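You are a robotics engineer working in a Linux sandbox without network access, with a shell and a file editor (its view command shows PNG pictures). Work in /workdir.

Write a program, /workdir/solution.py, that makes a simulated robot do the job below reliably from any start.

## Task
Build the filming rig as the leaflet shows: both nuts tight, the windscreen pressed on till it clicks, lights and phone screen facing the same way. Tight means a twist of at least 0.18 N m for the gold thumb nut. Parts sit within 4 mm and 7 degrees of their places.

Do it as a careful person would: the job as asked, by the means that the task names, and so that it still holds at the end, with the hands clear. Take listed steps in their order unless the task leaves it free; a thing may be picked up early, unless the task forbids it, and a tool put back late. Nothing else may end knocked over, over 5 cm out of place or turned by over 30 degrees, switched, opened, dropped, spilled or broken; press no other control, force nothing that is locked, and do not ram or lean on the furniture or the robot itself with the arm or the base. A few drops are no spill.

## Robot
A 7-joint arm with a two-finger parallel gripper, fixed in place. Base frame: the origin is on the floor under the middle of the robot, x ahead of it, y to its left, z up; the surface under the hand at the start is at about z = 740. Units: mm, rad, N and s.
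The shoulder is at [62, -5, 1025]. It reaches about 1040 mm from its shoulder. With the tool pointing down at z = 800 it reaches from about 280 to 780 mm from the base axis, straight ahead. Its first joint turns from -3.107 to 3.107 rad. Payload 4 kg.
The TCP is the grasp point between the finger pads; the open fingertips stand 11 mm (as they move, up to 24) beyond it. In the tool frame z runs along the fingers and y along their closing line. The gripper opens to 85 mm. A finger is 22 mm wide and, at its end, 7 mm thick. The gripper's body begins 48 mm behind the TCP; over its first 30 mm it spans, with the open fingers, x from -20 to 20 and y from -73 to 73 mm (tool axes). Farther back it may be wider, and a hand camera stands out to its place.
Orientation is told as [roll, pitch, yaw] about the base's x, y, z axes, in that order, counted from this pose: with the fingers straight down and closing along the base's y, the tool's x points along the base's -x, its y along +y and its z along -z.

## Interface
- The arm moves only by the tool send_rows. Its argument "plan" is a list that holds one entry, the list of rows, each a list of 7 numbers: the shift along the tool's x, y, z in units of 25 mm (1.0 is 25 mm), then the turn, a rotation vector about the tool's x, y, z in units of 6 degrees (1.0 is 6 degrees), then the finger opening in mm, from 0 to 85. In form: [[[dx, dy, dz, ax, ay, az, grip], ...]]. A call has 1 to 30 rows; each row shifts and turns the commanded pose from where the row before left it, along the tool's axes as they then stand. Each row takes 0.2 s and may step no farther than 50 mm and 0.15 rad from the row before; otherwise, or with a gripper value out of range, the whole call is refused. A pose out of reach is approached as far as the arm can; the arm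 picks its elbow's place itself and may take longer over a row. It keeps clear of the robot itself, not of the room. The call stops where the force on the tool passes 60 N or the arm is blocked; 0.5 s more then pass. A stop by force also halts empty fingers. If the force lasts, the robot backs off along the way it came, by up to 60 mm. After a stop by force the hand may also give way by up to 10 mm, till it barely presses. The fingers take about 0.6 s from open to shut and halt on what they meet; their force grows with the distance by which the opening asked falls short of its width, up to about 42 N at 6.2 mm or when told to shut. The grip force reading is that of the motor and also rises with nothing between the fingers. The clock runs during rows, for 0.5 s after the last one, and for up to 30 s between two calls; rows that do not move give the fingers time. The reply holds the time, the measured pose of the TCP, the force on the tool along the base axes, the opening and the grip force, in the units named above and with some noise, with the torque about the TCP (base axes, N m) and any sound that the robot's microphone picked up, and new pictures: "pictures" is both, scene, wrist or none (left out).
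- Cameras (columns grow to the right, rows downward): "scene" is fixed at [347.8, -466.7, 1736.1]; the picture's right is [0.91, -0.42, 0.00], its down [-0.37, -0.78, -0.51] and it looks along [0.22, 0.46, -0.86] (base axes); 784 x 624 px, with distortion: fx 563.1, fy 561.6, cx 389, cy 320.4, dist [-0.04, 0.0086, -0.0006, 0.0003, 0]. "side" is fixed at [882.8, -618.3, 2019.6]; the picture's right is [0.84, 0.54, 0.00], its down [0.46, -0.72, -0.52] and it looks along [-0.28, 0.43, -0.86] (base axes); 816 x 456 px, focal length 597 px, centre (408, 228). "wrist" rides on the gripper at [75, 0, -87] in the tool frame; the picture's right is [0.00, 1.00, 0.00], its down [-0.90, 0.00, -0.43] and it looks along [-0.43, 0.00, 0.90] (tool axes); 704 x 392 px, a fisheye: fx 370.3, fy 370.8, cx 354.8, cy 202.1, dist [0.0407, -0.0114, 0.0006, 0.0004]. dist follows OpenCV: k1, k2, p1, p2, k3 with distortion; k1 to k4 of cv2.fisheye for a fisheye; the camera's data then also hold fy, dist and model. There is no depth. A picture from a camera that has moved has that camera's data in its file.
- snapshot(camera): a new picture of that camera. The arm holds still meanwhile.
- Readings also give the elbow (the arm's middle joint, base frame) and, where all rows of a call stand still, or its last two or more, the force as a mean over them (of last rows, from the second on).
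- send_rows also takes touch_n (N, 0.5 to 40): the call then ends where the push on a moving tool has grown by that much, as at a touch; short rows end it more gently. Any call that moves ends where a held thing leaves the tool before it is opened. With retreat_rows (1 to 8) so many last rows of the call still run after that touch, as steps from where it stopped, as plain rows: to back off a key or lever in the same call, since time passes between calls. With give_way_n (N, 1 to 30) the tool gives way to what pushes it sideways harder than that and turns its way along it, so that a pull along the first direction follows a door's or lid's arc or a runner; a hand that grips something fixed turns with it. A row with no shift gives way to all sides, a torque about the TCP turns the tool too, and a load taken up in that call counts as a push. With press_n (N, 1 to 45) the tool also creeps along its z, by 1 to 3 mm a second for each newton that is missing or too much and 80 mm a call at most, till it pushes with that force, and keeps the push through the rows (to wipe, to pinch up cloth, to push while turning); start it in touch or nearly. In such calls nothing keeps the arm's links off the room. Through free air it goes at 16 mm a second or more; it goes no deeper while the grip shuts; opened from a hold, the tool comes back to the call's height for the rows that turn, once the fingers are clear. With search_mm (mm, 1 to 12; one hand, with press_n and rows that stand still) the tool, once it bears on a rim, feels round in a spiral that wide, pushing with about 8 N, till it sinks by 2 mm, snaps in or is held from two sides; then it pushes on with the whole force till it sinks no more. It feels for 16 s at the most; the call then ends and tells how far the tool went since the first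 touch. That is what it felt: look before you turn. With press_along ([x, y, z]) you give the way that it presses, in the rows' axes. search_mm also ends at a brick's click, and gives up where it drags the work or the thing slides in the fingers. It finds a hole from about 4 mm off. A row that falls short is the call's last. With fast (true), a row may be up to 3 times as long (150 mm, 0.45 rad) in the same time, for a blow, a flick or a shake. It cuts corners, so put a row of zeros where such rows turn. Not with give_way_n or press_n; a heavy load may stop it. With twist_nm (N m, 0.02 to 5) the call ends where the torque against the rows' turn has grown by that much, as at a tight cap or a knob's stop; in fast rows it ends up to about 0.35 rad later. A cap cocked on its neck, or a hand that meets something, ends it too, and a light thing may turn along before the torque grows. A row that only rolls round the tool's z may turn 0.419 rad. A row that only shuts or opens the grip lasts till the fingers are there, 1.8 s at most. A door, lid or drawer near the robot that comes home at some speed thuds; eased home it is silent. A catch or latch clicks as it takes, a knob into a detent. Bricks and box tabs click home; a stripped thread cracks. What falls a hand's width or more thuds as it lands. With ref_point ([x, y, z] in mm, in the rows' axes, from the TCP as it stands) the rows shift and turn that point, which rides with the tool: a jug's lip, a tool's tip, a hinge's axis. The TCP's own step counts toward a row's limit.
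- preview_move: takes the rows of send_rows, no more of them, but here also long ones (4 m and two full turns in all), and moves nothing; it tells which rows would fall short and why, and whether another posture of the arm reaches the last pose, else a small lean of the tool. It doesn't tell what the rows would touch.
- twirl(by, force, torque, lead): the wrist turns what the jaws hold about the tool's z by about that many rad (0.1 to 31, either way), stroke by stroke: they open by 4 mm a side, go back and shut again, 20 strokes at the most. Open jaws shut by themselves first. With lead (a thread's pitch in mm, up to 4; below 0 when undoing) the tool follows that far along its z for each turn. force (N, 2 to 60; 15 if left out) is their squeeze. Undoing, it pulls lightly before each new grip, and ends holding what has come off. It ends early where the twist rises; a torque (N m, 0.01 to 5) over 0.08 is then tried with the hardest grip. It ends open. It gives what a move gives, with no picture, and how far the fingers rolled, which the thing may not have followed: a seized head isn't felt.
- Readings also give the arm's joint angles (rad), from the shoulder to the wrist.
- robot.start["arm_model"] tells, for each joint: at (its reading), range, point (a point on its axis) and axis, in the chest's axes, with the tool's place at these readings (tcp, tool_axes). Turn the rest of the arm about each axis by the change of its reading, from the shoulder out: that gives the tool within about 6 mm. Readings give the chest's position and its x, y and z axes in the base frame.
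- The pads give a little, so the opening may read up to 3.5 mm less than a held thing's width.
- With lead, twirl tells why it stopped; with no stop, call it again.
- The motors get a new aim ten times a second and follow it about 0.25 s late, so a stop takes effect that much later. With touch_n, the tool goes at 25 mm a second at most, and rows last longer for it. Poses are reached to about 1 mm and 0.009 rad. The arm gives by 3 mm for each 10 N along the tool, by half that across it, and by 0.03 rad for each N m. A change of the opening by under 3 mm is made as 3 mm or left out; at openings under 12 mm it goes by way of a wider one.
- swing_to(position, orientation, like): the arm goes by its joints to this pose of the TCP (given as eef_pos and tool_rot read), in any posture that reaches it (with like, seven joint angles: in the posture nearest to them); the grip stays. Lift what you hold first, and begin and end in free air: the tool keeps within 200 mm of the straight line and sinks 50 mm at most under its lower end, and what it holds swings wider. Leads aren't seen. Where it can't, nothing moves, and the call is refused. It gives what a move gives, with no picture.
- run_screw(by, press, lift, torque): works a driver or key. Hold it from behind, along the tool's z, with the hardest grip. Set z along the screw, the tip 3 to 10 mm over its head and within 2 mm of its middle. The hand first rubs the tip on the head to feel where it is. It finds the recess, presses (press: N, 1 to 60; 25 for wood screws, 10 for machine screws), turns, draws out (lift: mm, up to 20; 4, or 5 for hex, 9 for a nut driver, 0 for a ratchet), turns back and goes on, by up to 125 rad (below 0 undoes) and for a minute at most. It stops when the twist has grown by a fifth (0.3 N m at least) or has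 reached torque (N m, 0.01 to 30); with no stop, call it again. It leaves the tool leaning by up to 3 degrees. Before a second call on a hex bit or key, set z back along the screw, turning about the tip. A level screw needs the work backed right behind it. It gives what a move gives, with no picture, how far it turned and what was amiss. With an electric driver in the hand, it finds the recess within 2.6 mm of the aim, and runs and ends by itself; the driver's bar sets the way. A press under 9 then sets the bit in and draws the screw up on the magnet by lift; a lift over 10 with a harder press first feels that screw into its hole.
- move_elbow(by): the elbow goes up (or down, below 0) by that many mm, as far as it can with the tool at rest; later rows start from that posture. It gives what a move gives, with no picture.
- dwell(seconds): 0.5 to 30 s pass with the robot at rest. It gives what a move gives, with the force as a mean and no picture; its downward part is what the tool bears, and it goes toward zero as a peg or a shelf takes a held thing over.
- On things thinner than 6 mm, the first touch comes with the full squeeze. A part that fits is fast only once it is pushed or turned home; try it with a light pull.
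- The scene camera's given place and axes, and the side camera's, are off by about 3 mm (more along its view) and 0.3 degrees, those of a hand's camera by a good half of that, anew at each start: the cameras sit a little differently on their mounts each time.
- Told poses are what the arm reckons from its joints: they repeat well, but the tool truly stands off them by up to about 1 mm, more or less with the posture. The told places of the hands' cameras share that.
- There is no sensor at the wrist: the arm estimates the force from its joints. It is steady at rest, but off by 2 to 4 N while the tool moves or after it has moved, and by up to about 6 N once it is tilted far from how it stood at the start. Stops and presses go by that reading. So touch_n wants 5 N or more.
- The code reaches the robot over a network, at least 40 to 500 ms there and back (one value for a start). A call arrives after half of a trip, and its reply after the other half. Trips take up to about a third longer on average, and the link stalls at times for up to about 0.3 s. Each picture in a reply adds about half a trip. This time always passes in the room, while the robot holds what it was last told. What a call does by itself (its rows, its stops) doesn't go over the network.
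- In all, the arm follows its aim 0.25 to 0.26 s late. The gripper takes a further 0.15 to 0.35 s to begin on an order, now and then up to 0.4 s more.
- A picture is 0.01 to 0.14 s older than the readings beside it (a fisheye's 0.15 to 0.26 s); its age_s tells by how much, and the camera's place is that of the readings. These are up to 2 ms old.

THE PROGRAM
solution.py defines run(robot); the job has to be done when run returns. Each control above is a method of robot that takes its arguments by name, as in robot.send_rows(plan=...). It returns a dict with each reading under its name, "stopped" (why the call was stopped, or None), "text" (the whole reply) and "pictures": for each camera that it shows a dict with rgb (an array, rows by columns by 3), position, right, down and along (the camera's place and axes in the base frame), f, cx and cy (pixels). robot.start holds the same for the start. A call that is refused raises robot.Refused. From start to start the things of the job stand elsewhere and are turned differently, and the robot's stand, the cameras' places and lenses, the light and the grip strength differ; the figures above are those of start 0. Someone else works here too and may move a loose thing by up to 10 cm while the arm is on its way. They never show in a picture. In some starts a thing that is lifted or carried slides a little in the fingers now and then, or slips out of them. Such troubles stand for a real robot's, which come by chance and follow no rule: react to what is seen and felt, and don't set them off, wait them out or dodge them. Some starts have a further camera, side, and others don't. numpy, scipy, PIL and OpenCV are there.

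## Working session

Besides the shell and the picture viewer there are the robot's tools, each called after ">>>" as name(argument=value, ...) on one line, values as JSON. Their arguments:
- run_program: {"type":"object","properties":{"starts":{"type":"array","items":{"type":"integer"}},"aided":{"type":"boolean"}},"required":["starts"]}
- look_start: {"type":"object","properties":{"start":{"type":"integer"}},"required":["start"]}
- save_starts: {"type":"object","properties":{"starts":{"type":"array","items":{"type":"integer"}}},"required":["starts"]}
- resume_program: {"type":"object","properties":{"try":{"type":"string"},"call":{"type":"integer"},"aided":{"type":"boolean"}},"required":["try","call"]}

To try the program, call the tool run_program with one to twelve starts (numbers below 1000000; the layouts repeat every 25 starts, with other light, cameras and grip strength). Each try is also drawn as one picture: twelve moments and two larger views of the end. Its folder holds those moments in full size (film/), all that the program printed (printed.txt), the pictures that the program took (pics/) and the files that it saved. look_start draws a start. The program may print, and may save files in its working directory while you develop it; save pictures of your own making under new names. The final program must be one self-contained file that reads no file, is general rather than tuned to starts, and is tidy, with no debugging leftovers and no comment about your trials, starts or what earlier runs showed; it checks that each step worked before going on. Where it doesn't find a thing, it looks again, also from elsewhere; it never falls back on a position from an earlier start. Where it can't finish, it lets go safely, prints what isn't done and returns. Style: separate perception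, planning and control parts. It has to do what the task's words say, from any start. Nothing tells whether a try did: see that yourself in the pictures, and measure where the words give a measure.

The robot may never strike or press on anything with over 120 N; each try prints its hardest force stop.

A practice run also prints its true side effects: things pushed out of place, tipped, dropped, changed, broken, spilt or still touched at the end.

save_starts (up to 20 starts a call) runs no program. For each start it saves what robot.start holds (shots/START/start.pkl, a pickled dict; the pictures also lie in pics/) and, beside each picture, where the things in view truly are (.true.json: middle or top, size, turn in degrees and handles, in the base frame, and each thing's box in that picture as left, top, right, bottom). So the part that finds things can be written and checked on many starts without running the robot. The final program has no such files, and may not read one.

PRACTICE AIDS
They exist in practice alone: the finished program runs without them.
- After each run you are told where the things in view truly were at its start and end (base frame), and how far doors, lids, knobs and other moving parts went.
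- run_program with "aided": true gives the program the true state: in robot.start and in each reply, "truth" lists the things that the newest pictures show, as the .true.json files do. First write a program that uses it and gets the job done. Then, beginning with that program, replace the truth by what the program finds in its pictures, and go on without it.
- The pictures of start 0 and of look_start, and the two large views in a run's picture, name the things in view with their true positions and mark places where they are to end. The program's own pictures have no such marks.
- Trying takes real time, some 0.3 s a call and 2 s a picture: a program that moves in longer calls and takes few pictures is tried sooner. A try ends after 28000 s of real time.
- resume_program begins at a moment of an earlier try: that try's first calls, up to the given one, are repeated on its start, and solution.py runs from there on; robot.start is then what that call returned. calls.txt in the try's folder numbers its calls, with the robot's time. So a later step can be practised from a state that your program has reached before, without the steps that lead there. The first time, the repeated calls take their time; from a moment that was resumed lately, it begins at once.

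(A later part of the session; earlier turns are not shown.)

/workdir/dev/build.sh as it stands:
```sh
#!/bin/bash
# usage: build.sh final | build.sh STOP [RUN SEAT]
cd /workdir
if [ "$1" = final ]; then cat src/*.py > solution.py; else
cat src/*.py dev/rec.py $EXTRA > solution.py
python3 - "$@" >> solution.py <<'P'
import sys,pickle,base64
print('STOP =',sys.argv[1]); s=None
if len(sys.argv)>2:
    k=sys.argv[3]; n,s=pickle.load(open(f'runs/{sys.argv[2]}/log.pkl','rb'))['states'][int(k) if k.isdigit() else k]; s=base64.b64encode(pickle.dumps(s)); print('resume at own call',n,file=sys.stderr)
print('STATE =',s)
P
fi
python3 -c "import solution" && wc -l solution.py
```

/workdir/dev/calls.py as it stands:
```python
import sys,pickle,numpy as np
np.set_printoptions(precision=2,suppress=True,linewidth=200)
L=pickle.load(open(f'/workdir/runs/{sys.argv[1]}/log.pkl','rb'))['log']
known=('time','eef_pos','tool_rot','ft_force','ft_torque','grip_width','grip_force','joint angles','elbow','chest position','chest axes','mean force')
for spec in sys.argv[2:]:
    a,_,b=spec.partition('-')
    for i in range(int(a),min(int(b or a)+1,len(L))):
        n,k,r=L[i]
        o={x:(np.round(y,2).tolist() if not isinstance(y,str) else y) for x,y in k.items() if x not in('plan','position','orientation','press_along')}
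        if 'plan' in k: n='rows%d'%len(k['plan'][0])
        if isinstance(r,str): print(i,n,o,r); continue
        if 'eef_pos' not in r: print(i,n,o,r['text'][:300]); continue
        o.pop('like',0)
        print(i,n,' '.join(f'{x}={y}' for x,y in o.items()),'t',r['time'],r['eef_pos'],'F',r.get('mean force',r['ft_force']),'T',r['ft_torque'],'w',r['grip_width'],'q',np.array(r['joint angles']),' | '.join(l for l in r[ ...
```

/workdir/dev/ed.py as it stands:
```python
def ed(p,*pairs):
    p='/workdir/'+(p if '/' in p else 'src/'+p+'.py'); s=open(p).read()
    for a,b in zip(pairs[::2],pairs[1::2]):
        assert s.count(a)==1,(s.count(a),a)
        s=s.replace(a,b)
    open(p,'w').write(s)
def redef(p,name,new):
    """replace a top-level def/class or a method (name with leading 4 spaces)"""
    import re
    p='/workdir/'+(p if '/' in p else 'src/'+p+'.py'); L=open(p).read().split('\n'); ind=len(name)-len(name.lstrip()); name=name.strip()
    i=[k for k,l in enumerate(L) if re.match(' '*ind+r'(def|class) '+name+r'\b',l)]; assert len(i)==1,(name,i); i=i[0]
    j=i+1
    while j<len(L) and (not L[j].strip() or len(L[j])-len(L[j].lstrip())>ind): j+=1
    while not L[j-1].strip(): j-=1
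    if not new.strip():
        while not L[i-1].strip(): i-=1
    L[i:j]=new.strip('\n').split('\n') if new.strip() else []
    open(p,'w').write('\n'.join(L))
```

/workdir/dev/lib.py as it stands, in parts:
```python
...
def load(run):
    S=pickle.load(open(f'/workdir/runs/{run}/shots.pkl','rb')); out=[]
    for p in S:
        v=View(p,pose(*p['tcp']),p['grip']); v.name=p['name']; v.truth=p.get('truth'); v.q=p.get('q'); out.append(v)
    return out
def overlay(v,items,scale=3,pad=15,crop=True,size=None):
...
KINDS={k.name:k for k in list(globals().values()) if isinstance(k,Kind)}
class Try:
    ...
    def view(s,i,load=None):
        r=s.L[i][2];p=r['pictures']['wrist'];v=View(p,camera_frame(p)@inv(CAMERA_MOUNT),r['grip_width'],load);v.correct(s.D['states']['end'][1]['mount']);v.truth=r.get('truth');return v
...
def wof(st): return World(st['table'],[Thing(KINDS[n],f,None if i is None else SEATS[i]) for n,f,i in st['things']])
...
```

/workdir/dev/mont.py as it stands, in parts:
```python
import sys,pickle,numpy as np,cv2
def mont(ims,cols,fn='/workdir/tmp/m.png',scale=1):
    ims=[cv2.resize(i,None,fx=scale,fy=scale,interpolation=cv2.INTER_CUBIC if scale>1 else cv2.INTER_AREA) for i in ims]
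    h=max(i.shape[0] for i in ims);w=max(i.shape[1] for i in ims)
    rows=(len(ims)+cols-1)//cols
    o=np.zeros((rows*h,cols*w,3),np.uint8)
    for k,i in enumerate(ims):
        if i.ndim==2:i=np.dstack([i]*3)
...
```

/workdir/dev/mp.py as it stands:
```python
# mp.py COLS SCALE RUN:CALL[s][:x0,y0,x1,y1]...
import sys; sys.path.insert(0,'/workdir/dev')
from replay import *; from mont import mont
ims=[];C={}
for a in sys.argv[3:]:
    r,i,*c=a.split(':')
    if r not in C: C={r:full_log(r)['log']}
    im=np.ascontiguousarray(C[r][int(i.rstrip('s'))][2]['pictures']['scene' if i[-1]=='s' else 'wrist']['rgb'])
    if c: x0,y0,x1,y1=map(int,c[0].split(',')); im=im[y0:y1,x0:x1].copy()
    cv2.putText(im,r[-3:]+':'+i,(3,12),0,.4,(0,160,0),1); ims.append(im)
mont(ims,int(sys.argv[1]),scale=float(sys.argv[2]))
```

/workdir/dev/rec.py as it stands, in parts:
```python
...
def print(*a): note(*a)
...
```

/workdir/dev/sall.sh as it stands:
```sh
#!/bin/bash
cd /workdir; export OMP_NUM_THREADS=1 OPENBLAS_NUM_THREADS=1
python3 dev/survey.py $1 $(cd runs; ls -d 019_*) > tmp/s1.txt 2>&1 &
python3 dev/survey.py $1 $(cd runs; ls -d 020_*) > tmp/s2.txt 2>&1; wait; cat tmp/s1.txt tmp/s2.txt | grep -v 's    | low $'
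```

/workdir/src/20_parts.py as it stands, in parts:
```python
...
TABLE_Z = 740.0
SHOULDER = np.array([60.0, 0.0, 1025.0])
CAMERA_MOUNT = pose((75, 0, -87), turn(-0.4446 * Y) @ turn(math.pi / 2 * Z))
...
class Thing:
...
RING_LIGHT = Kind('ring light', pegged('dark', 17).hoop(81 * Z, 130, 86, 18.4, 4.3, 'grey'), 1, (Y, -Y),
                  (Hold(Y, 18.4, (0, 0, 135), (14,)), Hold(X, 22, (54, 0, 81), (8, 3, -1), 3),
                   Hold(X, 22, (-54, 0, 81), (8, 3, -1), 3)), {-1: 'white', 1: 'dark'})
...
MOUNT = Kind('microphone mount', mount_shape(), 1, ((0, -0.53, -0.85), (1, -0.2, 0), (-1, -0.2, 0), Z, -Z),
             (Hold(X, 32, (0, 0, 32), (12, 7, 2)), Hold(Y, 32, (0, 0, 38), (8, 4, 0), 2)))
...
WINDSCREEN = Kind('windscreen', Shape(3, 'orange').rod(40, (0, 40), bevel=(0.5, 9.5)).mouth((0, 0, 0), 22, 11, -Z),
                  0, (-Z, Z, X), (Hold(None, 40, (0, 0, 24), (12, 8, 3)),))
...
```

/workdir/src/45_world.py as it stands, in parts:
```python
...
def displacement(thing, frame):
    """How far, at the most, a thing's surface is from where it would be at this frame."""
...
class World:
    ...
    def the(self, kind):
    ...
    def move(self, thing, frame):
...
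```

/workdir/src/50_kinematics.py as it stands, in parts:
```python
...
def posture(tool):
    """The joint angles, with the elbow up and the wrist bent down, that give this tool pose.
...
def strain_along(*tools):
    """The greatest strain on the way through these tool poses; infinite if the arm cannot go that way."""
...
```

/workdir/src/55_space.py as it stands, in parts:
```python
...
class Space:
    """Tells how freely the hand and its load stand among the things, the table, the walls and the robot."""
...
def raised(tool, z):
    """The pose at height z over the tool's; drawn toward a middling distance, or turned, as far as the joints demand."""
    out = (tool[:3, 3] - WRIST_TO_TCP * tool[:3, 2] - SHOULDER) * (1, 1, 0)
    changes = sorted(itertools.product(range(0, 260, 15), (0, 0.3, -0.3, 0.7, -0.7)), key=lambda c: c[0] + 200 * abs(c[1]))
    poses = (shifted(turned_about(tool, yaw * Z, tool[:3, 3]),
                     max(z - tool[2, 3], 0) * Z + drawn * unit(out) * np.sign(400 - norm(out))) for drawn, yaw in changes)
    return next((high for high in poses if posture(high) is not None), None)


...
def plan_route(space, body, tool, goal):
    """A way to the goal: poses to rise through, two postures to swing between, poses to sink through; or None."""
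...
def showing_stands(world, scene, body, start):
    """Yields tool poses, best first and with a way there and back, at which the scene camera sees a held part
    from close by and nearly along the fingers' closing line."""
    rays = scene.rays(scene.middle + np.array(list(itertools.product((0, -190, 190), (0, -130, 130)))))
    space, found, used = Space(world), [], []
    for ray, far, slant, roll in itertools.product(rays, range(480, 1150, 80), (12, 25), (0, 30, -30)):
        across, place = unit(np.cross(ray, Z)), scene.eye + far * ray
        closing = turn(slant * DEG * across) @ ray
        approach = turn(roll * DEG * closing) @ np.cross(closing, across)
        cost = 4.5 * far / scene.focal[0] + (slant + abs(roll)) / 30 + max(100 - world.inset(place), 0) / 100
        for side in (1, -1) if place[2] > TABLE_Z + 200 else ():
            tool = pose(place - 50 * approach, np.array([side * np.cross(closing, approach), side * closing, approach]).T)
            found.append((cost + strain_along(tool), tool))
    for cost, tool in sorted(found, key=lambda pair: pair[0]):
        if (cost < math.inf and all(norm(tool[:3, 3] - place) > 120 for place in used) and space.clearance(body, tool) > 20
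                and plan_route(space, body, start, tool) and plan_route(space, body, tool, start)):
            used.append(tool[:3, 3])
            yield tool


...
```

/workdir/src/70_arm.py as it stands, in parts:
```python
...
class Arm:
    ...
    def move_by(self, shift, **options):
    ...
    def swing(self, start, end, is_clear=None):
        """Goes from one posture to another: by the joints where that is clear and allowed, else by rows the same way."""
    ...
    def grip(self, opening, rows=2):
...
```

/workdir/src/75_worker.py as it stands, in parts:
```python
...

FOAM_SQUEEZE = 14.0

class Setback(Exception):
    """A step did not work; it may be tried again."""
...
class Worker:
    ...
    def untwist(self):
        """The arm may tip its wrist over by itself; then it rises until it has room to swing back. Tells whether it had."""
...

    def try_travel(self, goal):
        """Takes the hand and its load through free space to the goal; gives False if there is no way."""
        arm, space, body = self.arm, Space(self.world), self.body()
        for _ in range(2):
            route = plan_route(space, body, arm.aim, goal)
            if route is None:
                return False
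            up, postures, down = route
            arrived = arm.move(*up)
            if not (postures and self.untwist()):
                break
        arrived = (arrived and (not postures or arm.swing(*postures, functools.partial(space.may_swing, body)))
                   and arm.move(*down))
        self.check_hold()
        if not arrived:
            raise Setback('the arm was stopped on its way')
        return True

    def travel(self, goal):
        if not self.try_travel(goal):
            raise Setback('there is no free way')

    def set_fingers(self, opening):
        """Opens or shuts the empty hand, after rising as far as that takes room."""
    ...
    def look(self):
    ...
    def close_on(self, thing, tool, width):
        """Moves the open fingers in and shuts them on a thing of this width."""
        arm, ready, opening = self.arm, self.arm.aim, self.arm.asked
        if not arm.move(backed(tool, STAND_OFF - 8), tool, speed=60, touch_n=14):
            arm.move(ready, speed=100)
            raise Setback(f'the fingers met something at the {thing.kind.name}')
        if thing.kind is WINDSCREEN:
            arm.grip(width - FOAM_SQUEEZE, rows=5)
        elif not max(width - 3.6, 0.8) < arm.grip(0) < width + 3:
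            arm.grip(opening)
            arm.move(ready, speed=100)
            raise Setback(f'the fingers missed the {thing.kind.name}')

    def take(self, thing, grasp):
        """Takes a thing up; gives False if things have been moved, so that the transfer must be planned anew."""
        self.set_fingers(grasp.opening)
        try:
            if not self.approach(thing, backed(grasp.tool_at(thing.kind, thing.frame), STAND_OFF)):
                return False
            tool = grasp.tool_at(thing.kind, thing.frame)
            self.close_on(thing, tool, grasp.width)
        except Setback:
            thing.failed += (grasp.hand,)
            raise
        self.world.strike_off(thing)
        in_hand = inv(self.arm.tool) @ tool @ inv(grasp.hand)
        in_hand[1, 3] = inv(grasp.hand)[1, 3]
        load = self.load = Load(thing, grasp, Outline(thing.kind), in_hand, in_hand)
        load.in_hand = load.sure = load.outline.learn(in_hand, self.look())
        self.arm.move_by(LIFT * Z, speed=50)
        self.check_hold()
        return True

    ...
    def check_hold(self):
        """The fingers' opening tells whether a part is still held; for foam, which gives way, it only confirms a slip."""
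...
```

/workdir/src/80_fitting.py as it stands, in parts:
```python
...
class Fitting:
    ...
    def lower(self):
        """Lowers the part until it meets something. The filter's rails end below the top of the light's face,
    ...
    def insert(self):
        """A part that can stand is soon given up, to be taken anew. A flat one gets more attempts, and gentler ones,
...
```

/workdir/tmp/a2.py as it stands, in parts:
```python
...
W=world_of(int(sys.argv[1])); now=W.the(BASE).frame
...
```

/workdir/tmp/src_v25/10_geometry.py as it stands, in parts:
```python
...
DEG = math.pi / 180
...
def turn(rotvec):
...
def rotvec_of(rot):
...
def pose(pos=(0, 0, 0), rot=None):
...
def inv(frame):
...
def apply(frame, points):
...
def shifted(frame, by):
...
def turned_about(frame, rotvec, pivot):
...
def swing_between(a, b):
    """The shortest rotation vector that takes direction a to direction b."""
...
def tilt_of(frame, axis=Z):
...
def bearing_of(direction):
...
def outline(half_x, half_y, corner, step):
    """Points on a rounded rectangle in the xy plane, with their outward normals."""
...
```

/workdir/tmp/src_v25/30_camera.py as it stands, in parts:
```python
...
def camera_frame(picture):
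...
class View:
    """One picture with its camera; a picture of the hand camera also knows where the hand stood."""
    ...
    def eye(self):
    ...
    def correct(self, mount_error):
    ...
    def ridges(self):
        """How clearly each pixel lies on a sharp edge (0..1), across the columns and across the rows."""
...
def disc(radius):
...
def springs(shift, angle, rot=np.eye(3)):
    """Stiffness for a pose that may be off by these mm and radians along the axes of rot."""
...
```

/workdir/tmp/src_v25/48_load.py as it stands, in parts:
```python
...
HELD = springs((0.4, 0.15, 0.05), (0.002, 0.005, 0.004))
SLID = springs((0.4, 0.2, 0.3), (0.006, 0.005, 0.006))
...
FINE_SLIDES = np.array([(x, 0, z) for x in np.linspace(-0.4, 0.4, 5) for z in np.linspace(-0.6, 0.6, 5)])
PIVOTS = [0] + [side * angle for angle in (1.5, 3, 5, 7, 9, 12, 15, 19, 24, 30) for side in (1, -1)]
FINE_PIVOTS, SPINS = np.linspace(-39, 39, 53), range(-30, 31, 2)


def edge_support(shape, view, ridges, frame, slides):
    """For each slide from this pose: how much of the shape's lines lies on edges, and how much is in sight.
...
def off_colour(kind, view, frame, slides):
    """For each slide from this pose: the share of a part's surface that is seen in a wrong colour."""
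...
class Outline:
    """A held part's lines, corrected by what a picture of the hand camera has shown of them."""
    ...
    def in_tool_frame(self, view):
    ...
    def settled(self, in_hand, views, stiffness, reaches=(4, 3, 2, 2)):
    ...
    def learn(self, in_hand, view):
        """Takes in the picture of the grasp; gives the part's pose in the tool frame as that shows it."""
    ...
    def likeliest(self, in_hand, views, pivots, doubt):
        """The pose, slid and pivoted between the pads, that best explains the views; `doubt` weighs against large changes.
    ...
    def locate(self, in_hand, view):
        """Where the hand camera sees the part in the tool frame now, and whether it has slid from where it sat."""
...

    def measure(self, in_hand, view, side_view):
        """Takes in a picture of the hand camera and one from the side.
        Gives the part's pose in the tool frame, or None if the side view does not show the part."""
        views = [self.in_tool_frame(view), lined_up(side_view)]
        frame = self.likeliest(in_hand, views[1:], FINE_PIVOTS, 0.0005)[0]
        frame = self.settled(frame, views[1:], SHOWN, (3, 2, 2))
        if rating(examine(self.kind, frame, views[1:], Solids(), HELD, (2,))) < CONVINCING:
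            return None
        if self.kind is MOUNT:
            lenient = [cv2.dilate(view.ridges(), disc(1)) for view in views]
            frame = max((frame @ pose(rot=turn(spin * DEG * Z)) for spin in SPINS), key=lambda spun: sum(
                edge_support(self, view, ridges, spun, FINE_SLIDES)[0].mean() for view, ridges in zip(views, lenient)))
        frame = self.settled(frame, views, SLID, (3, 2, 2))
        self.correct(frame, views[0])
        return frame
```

```bash
cd /workdir && awk -F'[][]' '$2>=560' runs/028_start168/notes.txt | grep -E "Setback|SHOWN|CHANGES|SHOVE|PRESSED|enter|home |HOOK|DROPPED|\] take|width|NEAR" | sed -E 's/ +/ /g' | cut -c1-100 | head -70; for a in 66-67 267-268 422-423; do python3 dev/calls.py 028_start168 $a | sed -E 's/T \[[^]]*\]//' | cut -c1-250; done; awk -F'[][]' '$2>=29 && $2<=29 || $2==40' runs/028_start168/notes.txt | cut -c1-140
```

```text
[564] enter False ((-1.5, -1.5),) [True, False] short 15.85 [-0.92 -3.39]
[565] Setback: the ring light did not go in.
[593] CHANGES [['ring light'], []]
[598] take ring light cost 3.64 w 22 tilt 38 up-tilt 52
[606] width 23.7
[616] Setback: the arm was stopped on its way.
[634] SHOWN [ 2.41 0.96 -7.87] [0.27 4.58 0.82] T[-1.3 0.2 -0. ] t85
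[640] enter False ((0, 0),) [False, False] short 13.95 [0.73 0.35]
[646] SHOWN [ 0.03 0.08 -0.29] [ 0.11 0.05 -0.01] T[-1.4 0.8 -0.1] t85
[655] SHOWN [-5.3 -0.37 4.1 ] [-0.39 -2.82 -0.7 ] T[-1.3 0.7 -1. ] t81
[662] enter False ((0, 0),) [True, False] short 15.31 [0.31 0.38]
[668] enter False ((1.5, 0),) [True, False] short 15.51 [-1.65 0.76]
[674] enter False ((-1.5, 0),) [True, False] short 15.65 [ 1.17 -0.53]
[680] SHOWN None
[683] SHOWN [-1.3 0.07 1.28] [-0.16 -0.38 -0.13] T[-1.4 1.5 -0.8] t80
[696] SHOWN None
[699] SHOWN [-18.14 -0.26 -3.44] [-0.13 -5.72 -0.39] T[13.9 1.9 -2.3] t78
[708] SHOWN [14.38 -0.75 6.62] [-0.8 3.73 -1.73] T[-1. 1.6 -0.8] t78
[716] enter False ((0, 0),) [True, True] short 12.45 [0.56 0.1 ]
[724] SHOWN None
[727] SHOWN [-0.34 -0.62 -0.37] [0.62 0.96 0.2 ] T[-1.8 2.8 -0.7] t75
[734] enter False ((0, 1.5),) [True, False] short 13.82 [1.66 1.43]
[740] enter False ((0, -1.5),) [True, False] short 14.89 [-1.75 -1.39]
[746] enter False ((3, 0),) [True, False] short 14.83 [-2.21 1. ]
[752] SHOWN [-1.52 0.4 1.54] [ 0.42 -2.55 0.93] T[-1.9 1.9 -0.3] t75
[765] SHOWN [ 2.59 -0.32 5.11] [-0.23 2.57 -0.71] T[-1.9 2. -1.2] t77
[774] SHOWN [ 4.16 -0.15 -2.38] [-0.52 4.5 -0.82] T[-1.1 1.6 -1.6] t81
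[776] Setback: the ring light slipped out of the fingers.
[782] NEAR ring light 0.73(0.83/0.89/437) [ -63.22 120.27 -504.94] tilt 90 T[-1.5 -0.4 1.1] t90
[782] take ring light cost 3.52 w 22 tilt 30 up-tilt 60
[790] width 23.7
[808] enter False ((0, 0),) [False, False] short 12.24 [-0.02 -0.24]
[814] SHOWN [ 0.96 -0.19 -2.95] [ 0.01 1.25 -0.48] T[-1. 0.8 0.8] t88
[821] enter True ((0, 0),) [True, False] short -1.88 [-0.55 -0.28]
[823] home False -1.9
[836] PRESSED ring light 20.0 short -1.64 []
[836] SHOVE fill light [-41.55 -37.54 0. ] 25
[853] NEAR fill light 0.47(0.64/0.75/345) [-26.86 -33.92 1.76] tilt 90 T[-1.6 -0.4 1.2] t90
[853] take fill light cost 0.0 w 62 tilt 0 up-tilt 90
[862] width 62.0
[873] SHOWN [ 0.19 -0.04 2.91] [-0.08 1.94 0.09] T[-1. 0.3 -0.2] t71
[882] SHOWN [0.66 0.03 5.17] [-0.31 3.52 0.12] T[-1.6 0.4 0.7] t70
[891] take fill light cost 0.64 w 62 tilt 45 up-tilt 45
[899] width 62.0
[909] enter True ((0, 0),) [True, False] short 0.01 [ 0.22 -0.85]
[913] home True -0.09
[916] take microphone cost 0.05 w 21.6 tilt 15 up-tilt 15
[924] width 21.6
[935] SHOWN [ 2.19 0.23 -0.29] [-0.15 0.56 -0.06] T[-0.8 -0.2 0.2] t42
[943] DROPPED microphone
[943] Setback: the microphone is not where it should be.
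[949] NEAR microphone 0.59(0.78/0.80/112) [0.78 0.44 0.04] tilt 0 T[-1.4 0.6 -0.2] t0
[949] take microphone cost 0.0 w 21.6 tilt 0 up-tilt 0
[957] width 21.6
[966] enter True ((0, 0),) [True, False] short 4.05 [0.14 0.04]
[970] home False 4.05
[983] PRESSED microphone 30.0 short -0.8 []
[983] take phone cost 0.35 w 68 tilt 38 up-tilt 38
[991] width 68.0
[1002] DROPPED phone
[1002] Setback: the phone is not where it should be.
[1008] NEAR phone 0.56(0.77/0.74/403) [ -1.34 2.83 -19.38] tilt 90 T[-1.1 0.4 -0.5] t90
[1008] take phone cost 3.52 w 68 tilt 30 up-tilt 60
[1016] width 68.0
[1027] enter True ((0, 0),) [False, False] short 0.16 [ 0.27 -0.83]
[1030] home True 0.24
[1033] take light filter cost 0.12 w 3 tilt 22 up-tilt 23
[1043] width 2.8
[1055] SHOWN [-0.86 0.05 7.06] [ 0.03 2.04 -0.35] T[-1.4 0.3 0.2] t40
[1064] Setback: the light filter is not where it should be.
66 swing_to {'like': [1.65, 0.12, 0.0, 1.31, 0.97, 1.96, 1.44]} it found no way there; nothing moved
67 rows27  t 890.7 [294.8, 275.5, 1306.8] F [-1.0, -2.7, -2.2]  w 23.7 q [ 0.94  0.18 -0.8   1.29  1.07  2.04  1.19] out of reach, approached as far as the arm can: row 23 (row 23: the arm would meet the robot's body; short by 8.0 mm and 0.07 rad) | 
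267 rows4  t 1428.5 [273.0, 284.4, 945.3] F [-1.6, -2.0, -1.4]  w 22.8 q [ 1.43  0.66 -0.23  1.88  0.86  1.52  0.37] joints allow a turn about the tool's z of: [3.665, -2.967]
268 rows12  t 1432.4 [273.1, 283.0, 1281.0] F [-0.5, -3.1, -3.3]  w 22.8 q [ 1.02  0.19 -0.81  1.44  1.1   2.05  1.22] out of reach, approached as far as the arm can: row 11 (row 11: the arm would meet the robot's body; short by 20.0 mm and 0.017 rad
422 rows29  t 1871.0 [271.4, 287.4, 1307.8] F [-0.2, -1.8, -2.1]  w 22.4 q [ 2.81 -0.2   0.79  1.73  1.26  1.9   1.37] joints allow a turn about the tool's z of: [0.349, -1.571]
423 rows12  t 1872.7 [272.0, 286.7, 1232.2] F [-0.5, -3.6, -1.7]  w 22.4 q [ 2.55 -0.01  0.76  1.85  1.09  1.69  1.18] out of reach, approached as far as the arm can: row 4 (row 4: the arm would meet the robot's body; short by 19.0 mm and 0.035 rad) 
[29]   refit ring light 0.12(0.19/0.69/91) [1.81 0.12 0.04] [-0.    0.01 -8.31]  T[ -7.5 -17.7 -36.4] t90
[29] Setback: the ring light is not where it should be.
[40]   refit ring light 0.23(0.57/0.41/240) [0.53 0.3  0.4 ] [ 0.1  -0.07 -0.42]  T[-1.7 -0.7  1.3] t90
[40]   NEAR ring light 0.29(0.55/0.55/241) [-0.72  0.42  0.15] tilt 90  T[-0.4 -0.8  1.6] t90
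[40] Setback: the ring light is not where it should be.
```

```bash
cd /workdir && awk -F'[][]' '$2>=1064' runs/028_start168/notes.txt | grep -E "Setback|SHOWN|CHANGES|SHOVE|PRESSED|enter|home |HOOK|DROPPED|\] take|width|refit light" | sed -E 's/ +/ /g' | cut -c1-120 | head -12; python3 - <<'E'
import glob,pickle,numpy as np
Q=[]
for f in sorted(glob.glob('/workdir/runs/02[2-8]*/log.pkl')):
    Q+=[r['joint angles']+r['eef_pos'] for n,k,r in pickle.load(open(f,'rb'))['log'] if not isinstance(r,str) and 'joint angles' in r]
Q=np.array(Q); np.set_printoptions(precision=2,suppress=True,linewidth=150)
for a in np.arange(-1.5,3,.5):
    m=(Q[:,0]>a)&(Q[:,0]<a+.5)
    if m.any(): print(a,m.sum(),Q[m][Q[m,1].argmin()])
print(np.percentile(Q[:,5],[50,90,99,99.9]))
E
```

```text
[1064] refit light filter 0.09(0.18/0.56/88) [-2.96 1.5 0.03] [0.03 0.01 0.67] T[ 1.7 -5.7 -24.1] t90
[1064] Setback: the light filter is not where it should be.
[1070] take light filter cost 4.67 w 23.5 tilt 30 up-tilt 60
[1074] refit light filter 0.37(0.68/0.57/146) [-0.76 -0.51 0.5 ] [ 0.08 0.01 -0.16] T[-0.8 0.6 -0.6] t90
[1076] refit light filter 0.37(0.66/0.58/276) [ 0.01 0.31 -0.43] [-0.02 -0.06 -0.04] T[-0.8 0.3 -0.2] t90
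[1080] Setback: the fingers missed the light filter.
[1105] take light filter cost 4.67 w 23.5 tilt 30 up-tilt 60
[1109] refit light filter 0.67(0.70/0.99/159) [0.01 0.14 0.24] [ 0.01 0. -0.2 ] T[-0.8 0.2 -0.4] t90
[1111] refit light filter 0.66(0.68/0.99/294) [-0.1 -0.06 0.38] [ 0.02 0. -0.12] T[-0.7 0.3 -0.8] t90
[1115] Setback: the fingers missed the light filter.
[1140] take light filter cost 7.67 w 23.5 tilt 30 up-tilt 60
[1144] refit light filter 0.57(0.72/0.83/147) [ 0.01 -0.48 -0.08] [ 0.02 -0. 0.24] T[-0.7 0.7 -0.7] t90
-1.5 72 [  -1.17    0.38   -0.13    2.19   -1.09    0.44    1.54  381.1  -307.7   890.6 ]
-1.0 684 [  -0.54   -0.23    0.02    2.13    0.01    0.71   -0.01  363.8  -192.   1067.  ]
-0.5 1900 [  -0.33   -0.29    0.34    2.02    0.2     0.87   -0.21  306.3  -260.1  1107.4 ]
0.0 4497 [   0.13   -0.4    -0.01    1.89    0.82    1.55    0.13  262.4  -197.3  1229.1 ]
0.5 4329 [   0.87   -0.26   -0.04    2.01   -0.01    0.85    0.02  278.    284.9  1107.6 ]
1.0 888 [   1.49   -0.54    0.71    1.89    0.43    1.18    1.21  377.3   111.1  1152.4 ]
1.5 171 [   1.66   -0.22   -0.05    2.16   -0.02    0.67    0.02    4.8   355.3  1056.1 ]
2.0 4 [   2.17   -0.8     1.43    1.57    0.8     1.67    2.44  473.6   -37.2  1048.7 ]
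2.5 2 [   2.81   -0.2     0.79    1.73    1.26    1.9     1.37  271.4   287.4  1307.8 ]
[1.05 1.51 1.88 1.97]
```

View /workdir/start0/pics/000_side.png

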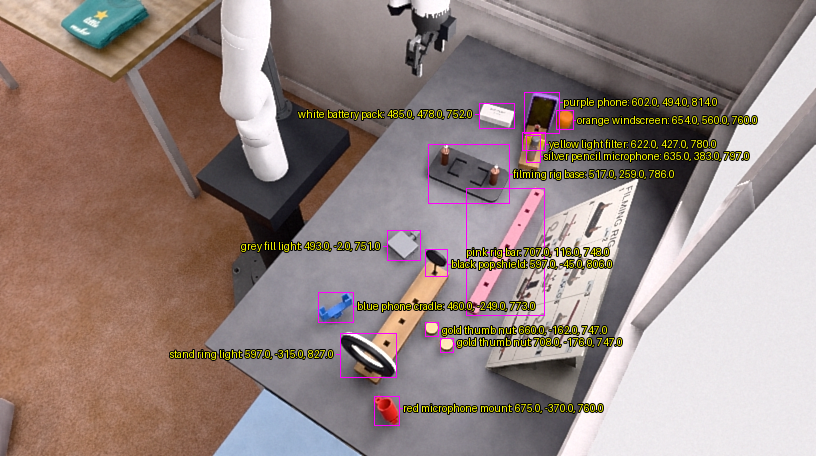

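```bash
cd /workdir && export OMP_NUM_THREADS=1 OPENBLAS_NUM_THREADS=1 && grep -E "^\[(7[0-9]|8[0-9]|26[0-9]|80[0-9])\] +load" runs/028_start168/notes.txt | cut -c1-30; r=028_start168; python3 dev/mp.py 3 0.7 $r:81 $r:264 $r:806 $r:89s:40,100,744,492 $r:298s:40,100,744,492 $r:814s:40,100,744,492
```

```text
[70]   load  [0.13 0.12 0.22] 
[79]   load  [0.33 0.23 0.22] 
[81]   load  [0.4  0.21 0.16] 
[262]   load  [0.18 0.3  0.08]
[264]   load  [0.21 0.31 0.09]
[804]   load  [0.19 0.09 0.11]
[806]   load  [0.29 0.2  0.17]
```

View /workdir/tmp/m.png

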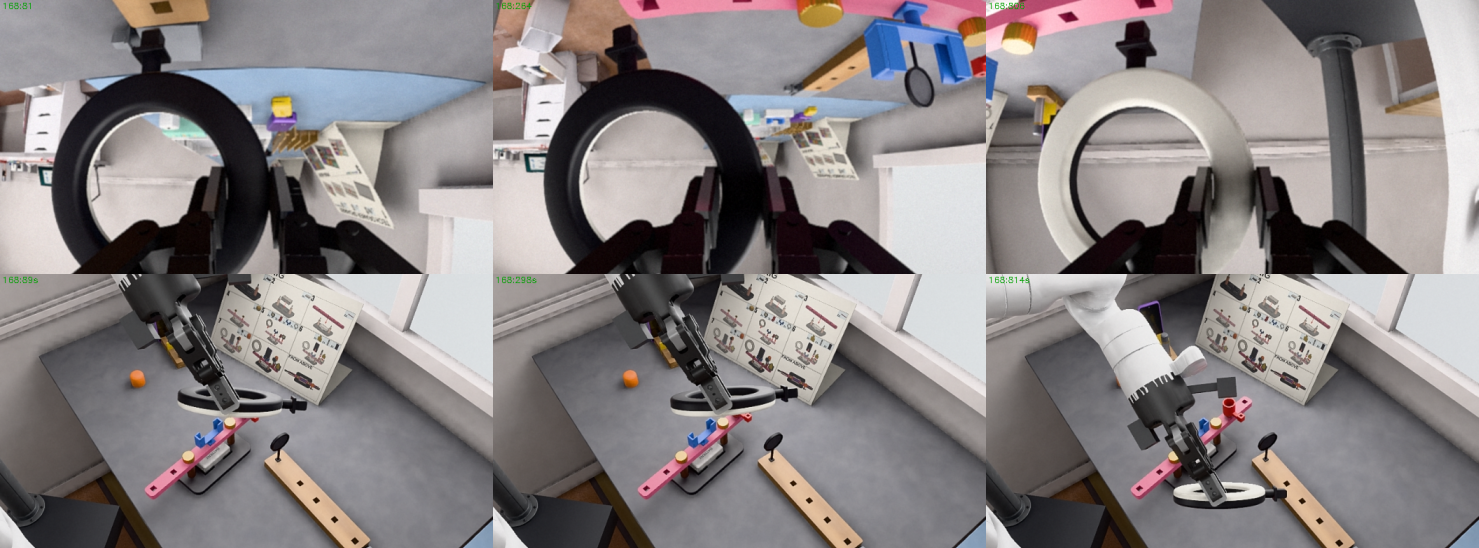

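```bash
cd /workdir && export OMP_NUM_THREADS=1 OPENBLAS_NUM_THREADS=1 && cat > tmp/e.py <<'E'
import sys; sys.path.insert(0,'dev')
from ed import *
ed('48_load','''FINE_PIVOTS, SPINS = np.linspace(-39, 39, 53), range(-30, 31, 2)
''','''FINE_PIVOTS, ROLLS = np.linspace(-39, 39, 53), range(-30, 31)
ROLL_AXES = {MOUNT: (Z, 0 * Z), RING_LIGHT: (Y, 81 * Z)}    # of parts that are round where they are held, but not all over


def can_roll(kind, in_hand):
    return kind in ROLL_AXES and abs(in_hand[1, :3] @ ROLL_AXES[kind][0]) < 0.7
''','''SHOWN = ''','''ROLLED = springs((1, 0.5, 1), 0.015)
SHOWN = ''','''        if self.kind is MOUNT:
            lenient = [cv2.dilate(view.ridges(), disc(1)) for view in views]
            frame = max((frame @ pose(rot=turn(spin * DEG * Z)) for spin in SPINS), key=lambda spun: sum(
                edge_support(self, view, ridges, spun, FINE_SLIDES)[0].mean() for view, ridges in zip(views, lenient)))
        frame = self.settled(frame, views, SLID, (3, 2, 2))
''','''        if can_roll(self.kind, frame):
            frame = self.rolled(self.settled(frame, views, ROLLED, (8, 6, 4, 3)), views)
        frame = self.settled(frame, views, ROLLED if can_roll(self.kind, frame) else SLID, (3, 2, 2))
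''','''    def measure(self''','''    def rolled(self, in_hand, views):
        """The pose, rolled between the pads, that best explains the views."""
        (axis, hub), lenient = ROLL_AXES[self.kind], [cv2.dilate(view.ridges(), disc(1)) for view in views]
        return max((in_hand @ turned_about(np.eye(4), roll * DEG * axis, hub) for roll in ROLLS), key=lambda frame: sum(
            edge_support(self, view, ridges, frame, FINE_SLIDES)[0].mean() for view, ridges in zip(views, lenient)))

    def measure(self''')
ed('75_worker','''        if thing.kind is WINDSCREEN:
            arm.grip(width''','''        if apply(thing.frame, thing.kind.skin)[:, 2].max() < TABLE_Z + THIN and arm.lower(9, touch=7):
            arm.move_by(Z, speed=20)
        if thing.kind is WINDSCREEN:
            arm.grip(width''','''        """Moves the open fingers in and shuts them on a thing of this width."""''','''        """Moves the open fingers in and shuts them on a thing of this width; beside a thin one they feel for the table."""''',
'FOAM_SQUEEZE = 14.0','FOAM_SQUEEZE, THIN = 14.0, 13.0',
'''        load.in_hand = load.sure = load.outline.learn(in_hand, self.look())
''','''        load.in_hand = load.outline.learn(in_hand, self.look())
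        if not (thing.kind is RING_LIGHT and can_roll(RING_LIGHT, in_hand)):
            load.sure = load.in_hand
''')
redef('75_worker','    try_travel','''
    def try_travel(self, goal):
        """Takes the hand and its load through free space to the goal; gives False if there is no way.
        Where the arm falls short, the rest of the way is planned anew."""
        arm, space, body = self.arm, Space(self.world), self.body()
        for _ in range(3):
            route = plan_route(space, body, arm.aim, goal)
            if route is None:
                return False
            up, postures, down = route
            arrived = arm.move(*up)
            if postures and self.untwist():
                continue
            arrived = (arrived and (not postures or arm.swing(*postures, functools.partial(space.may_swing, body)))
                       and arm.move(*down))
            stopped = arm.reply['stopped']
            self.check_hold()
            if arrived:
                return True
            if stopped:
                break
        raise Setback('the arm was stopped on its way')
''')
ed('55_space','''    return next((high for high in poses if posture(high) is not None), None)''','''    return next((high for high in poses if (joints := posture(high)) is not None
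                 and (joints[5] < 1.75 or z < SHOULDER[2] + 100)), None)''',
'''            found.append((cost + strain_along(tool), tool))''','''            found.append((cost + 2 * strain_along(tool), tool))''')
E
python3 tmp/e.py; cat > tmp/a7.py <<'E'
exec(open('/workdir/dev/lib.py').read())
T=Try('028_start168'); S=T.D['states']; W=wof(S['end'][1]); tf=W.the(RING_LIGHT).frame
for h,s in ((81,89),(290,298),(439,447),(470,490),(638,646),(806,814)):
    v=T.view(h); ih=inv(v.tool)@shifted(tf,33*Z); w=T.view(s-1); sv=View(T.L[s][2]['pictures']['scene'],w.tool,w.opening); sv.correct(S['end'][1]['scene'])
    m=Outline(RING_LIGHT).measure(ih,w,sv); t=[t for t in v.truth if 'ring' in t['name']][0]
    if m is None: print(h,None); continue
    f=v.tool@m; print(h,'tilt',round(tilt_of(f)/DEG,1),t['tilt'],'yaw',round(bearing_of(f[:3,0])/DEG,1),t['yaw'],t['centre']-apply(f,RING_LIGHT.middle),rotvec_of(ih[:3,:3].T@m[:3,:3])/DEG)
E
python3 tmp/a7.py
```

```text
81 None
290 None
439 NoneTraceback (most recent call last):
  File "/workdir/tmp/a7.py", line 4, in <module>
    v=T.view(h); ih=inv(v.tool)@shifted(tf,33*Z); w=T.view(s-1); sv=View(T.L[s][2]['pictures']['scene'],w.tool,w.opening); sv.correct(S['end'][1]['scene'])
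  File "<string>", line 88, in view
KeyError: 'wrist'
```

```bash
cd /workdir && export OMP_NUM_THREADS=1 OPENBLAS_NUM_THREADS=1 && cat > tmp/a7.py <<'E'
exec(open('/workdir/dev/lib.py').read())
T=Try('028_start168'); S=T.D['states']; W=wof(S['end'][1]); ims=[]
for h,s in ((81,89),(290,298),(439,447),(481,490),(638,646),(806,814)):
    v=T.view(h); t=[t for t in v.truth if 'ring' in t['name']][0]; R=turn(t['yaw']*DEG*Z); R=turn(swing_between(R[:,0],v.tool[:3,1]*np.sign(v.tool[:3,1]@R[:,0])))@R
    ih=inv(v.tool)@pose(t['centre']-R@RING_LIGHT.middle,R); ih[1,3]=54*np.sign(ih[1,3]); w=T.view(s-1); sv=View(T.L[s][2]['pictures']['scene'],w.tool,w.opening); sv.correct(S['end'][1]['scene'])
    m=Outline(RING_LIGHT).measure(ih,w,sv)
    if m is None: print(h,None); continue
    f=v.tool@m; print(h,'tilt',round(tilt_of(f)/DEG,1),t['tilt'],'yaw',round(bearing_of(f[:3,0])/DEG,1),t['yaw'],t['centre']-apply(f,RING_LIGHT.middle),rotvec_of(ih[:3,:3].T@m[:3,:3])/DEG)
    ims.append(overlay(w,[(RING_LIGHT.shape,w.tool@m)],size=330))
mont(ims,3)
E
python3 tmp/a7.py
```

```text
81 tilt 2.6 3 yaw 44.4 44.0 [-1.06  1.03  0.44] [-0.13  3.72 -0.04]
290 tilt 8.7 9 yaw 43.8 43.0 [-0.66  1.57  0.35] [-0.91 10.63 -0.19]
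439 tilt 8.9 9 yaw 43.3 43.0 [-0.55  0.95  0.16] [-0.67 10.71  0.07]
481 tilt 9.0 9 yaw 42.7 42.0 [-0.91  1.21  0.43] [-3.27 10.8  -0.19]
638 tilt 3.3 4 yaw 43.5 43.0 [-0.39  1.21  0.55] [-0.73  3.78 -1.05]
806 tilt 2.0 2 yaw 56.0 56.0 [-0.89 -0.38  1.11] [-1.97 -2.68 -0.21]
```

```bash
cd /workdir && export OMP_NUM_THREADS=1 OPENBLAS_NUM_THREADS=1 && cat > dev/heldtest.py <<'E'
exec(open('/workdir/dev/lib.py').read())
rows=[]
for f in sorted(glob.glob('/workdir/tmp/held/*.pkl')+glob.glob('/workdir/tmp/loads/*.pkl'))[int(sys.argv[1])::2]:
    for o in pickle.load(open(f,'rb')):
        k=KINDS[o['kind']]; V=[]
        for p in o['pics'][:3]:
            v=View(p['pic'],camera_frame(p['pic'])@inv(CAMERA_MOUNT),p['opening']); v.correct(o['mount']); V.append(v)
        O=Outline(k); ih=O.learn(o['in_hand'],V[0]); c0=o['pics'][0]['centre']
        def stats(view,frame):
            z=np.zeros((1,3)); s,a=edge_support(O,view,cv2.dilate(view.ridges(),disc(1)),frame,z); return s[0]/(a[0]+1)+.2,a[0],off_colour(k,view,frame,z)[0]
        ref=stats(O.in_tool_frame(V[0]),ih)
        for p,v in zip(o['pics'][1:],V[1:]):
            if c0 is None or p['centre'] is None: continue
            fr,slid=O.locate(ih,v); tv=O.in_tool_frame(v); firm=O.settled(ih,[tv],HELD)
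            rows.append(dict(run=o['run'],call=p['call'],kind=k.name,true=p['centre']-c0,slid=slid,disp=displacement(Thing(k,ih),fr),ref=ref,firm=stats(tv,firm),alt=stats(tv,fr)))
pickle.dump(rows,open(f'/workdir/tmp/ht{sys.argv[1]}.pkl','wb'))
E
cat > dev/heldshow.py <<'E'
import pickle,numpy as np,sys
R=pickle.load(open('/workdir/tmp/ht0.pkl','rb'))+pickle.load(open('/workdir/tmp/ht1.pkl','rb'))
f=lambda s:'%.2f/%3.0f/%.2f'%tuple(s)
real=lambda r:np.hypot(r['true'][0],r['true'][2])>2.6
print(len(R),'real',sum(map(real,R)),'found',sum(real(r) and r['slid'] for r in R),'false',sum(r['slid'] and not real(r) for r in R))
if sys.argv[1:]:
  last=None
  for r in sorted(R,key=lambda r:(real(r),r['slid'])):
    if (real(r) or r['slid']) and last!=(r['run'],r['kind'],r['slid']):
        last=(r['run'],r['kind'],r['slid']); print('REAL' if real(r) else 'fals',int(r['slid']),r['run'][1:3],r['run'][9:],r['call'],r['kind'][:6],r['true'][::2].round().astype(int),'%.0f'%r['disp'],'%.2f'%r['ref'][0],f(r['firm']),f(r['alt']) if r['slid'] else '')
E
(python3 dev/heldtest.py 0 & python3 dev/heldtest.py 1; wait); python3 dev/heldshow.py 1
```

```text
345 real 31 found 26 false 12
fals 1 25 126 325 phone [1 1] 6 0.75 0.71/  2/0.22 0.72/  3/0.14
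fals 1 25 142 235 fill l [1 0] 18 0.93 0.88/ 65/0.26 0.88/101/0.26
fals 1 25 154 150 bar [0 2] 2 0.95 0.78/ 27/0.08 0.94/ 27/0.08
fals 1 25 154 366 fill l [1 2] 9 0.67 0.41/176/0.26 0.59/165/0.25
fals 1 17 52 141 bar [0 2] 3 0.95 0.65/ 33/0.07 0.93/ 34/0.07
fals 1 17 54 274 fill l [ 1 -1] 3 0.91 0.77/ 63/0.26 0.90/ 63/0.26
fals 1 17 56 76 fill l [1 2] 5 0.70 0.59/ 50/0.26 0.72/ 50/0.26
fals 1 25 128 332 phone [0 0] 39 0.94 0.91/ 45/0.27 0.89/ 68/0.10
fals 1 25 151 188 bar [0 0] 1 0.92 0.80/ 27/0.08 0.86/ 26/0.08
fals 1 25 151 473 phone [2 2] 7 0.72 0.62/  3/0.26 0.69/  3/0.20
REAL 0 25 154 235 microp [2 2] 0 0.94 0.86/ 62/0.05 
REAL 0 17 54 232 microp [-3 -1] 1 0.94 0.74/ 63/0.19 
REAL 0 25 168 259 fill l [-3  3] 1 0.85 0.86/ 77/0.27 
REAL 0 17 53 304 phone [3 1] 0 0.92 0.89/ 49/0.11 
REAL 1 25 142 196 ring l [-5  1] 6 0.87 0.43/ 13/0.28 0.87/ 12/0.25
REAL 1 25 154 86 fill l [-5  2] 3 0.90 0.69/ 69/0.26 0.91/ 71/0.26
REAL 1 25 154 107 batter [-4  4] 5 0.95 0.60/ 32/0.05 0.93/ 32/0.03
REAL 1 25 154 297 fill l [2 2] 17 0.61 0.41/ 55/0.28 0.56/ 56/0.27
REAL 1 25 154 405 phone  [1 6] 5 0.89 0.45/154/0.12 0.81/152/0.11
REAL 1 25 154 674 pop sh [-2  3] 3 0.87 0.66/  7/0.33 0.85/  6/0.30
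REAL 1 17 52 51 fill l [0 4] 6 0.86 0.64/ 81/0.26 0.87/ 80/0.26
REAL 1 17 52 143 bar [0 3] 3 0.95 0.66/ 33/0.07 0.95/ 34/0.07
REAL 1 17 52 313 phone  [1 7] 6 0.84 0.42/143/0.12 0.80/142/0.06
REAL 1 17 52 434 light  [-3 15] 16 0.83 0.47/  5/0.40 0.83/  5/0.31
REAL 1 17 54 110 fill l [2 4] 5 0.91 0.58/ 68/0.26 0.88/ 70/0.26
REAL 1 17 54 356 ring l [-7  2] 7 0.88 0.37/ 14/0.35 0.85/ 13/0.32
REAL 1 25 128 35 fill l [-20 -22] 31 0.88 0.28/ 40/0.26 0.56/ 38/0.26
REAL 1 25 148 297 ring l [-2  3] 3 0.90 0.72/ 14/0.25 0.87/ 14/0.25
REAL 1 25 168 182 ring l [-4  4] 3 0.91 0.69/ 15/0.33 0.89/ 14/0.29
REAL 1 25 168 294 microp [-2  4] 2 0.81 0.67/ 20/0.38 0.76/ 20/0.37
REAL 1 17 53 187 fill l [4 3] 4 0.86 0.71/149/0.25 0.86/149/0.25
REAL 1 17 53 362 pop sh [1 8] 8 0.88 0.64/ 12/0.49 0.88/ 11/0.33
```

```bash
cd /workdir && export OMP_NUM_THREADS=1 OPENBLAS_NUM_THREADS=1 && cat > tmp/e.py <<'E'
import sys; sys.path.insert(0,'dev')
from ed import *
redef('48_load','    locate','''
    def share_on_edges(self, in_hand, view):
        support, amount = edge_support(self, view, cv2.dilate(view.ridges(), disc(1)), in_hand, np.zeros((1, 3)))
        return support[0] / (amount[0] + 1)

    def locate(self, in_hand, view):
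        """Where the hand camera sees the part in the tool frame now, and whether it has slid from where it sat."""
        view = self.in_tool_frame(view)
        firm, (frame, better) = self.settled(in_hand, [view], HELD), self.likeliest(in_hand, [view], PIVOTS, 0.005)
        slid = self.settled(frame, [view], SLID)
        better = better and self.share_on_edges(slid, view) > self.share_on_edges(firm, view) + 0.075
        return slid if better else firm, better
''')
E
python3 tmp/e.py; (python3 dev/heldtest.py 0 & python3 dev/heldtest.py 1; wait); python3 dev/heldshow.py; dev/sall.sh 8 | tail; dev/build.sh 99; cp -r src tmp/src_v29
```

```text
345 real 31 found [26] false [6]
start103 31s  | ERR fill light e1 t-0 y-42 | low 
start112 28s    | low microphone 0.60/0.74
start118 37s    | low pop shield 0.60/0.64, fill light 0.54/0.74
start120 31s    | low fill light 0.56/0.75
3118 solution.py
```

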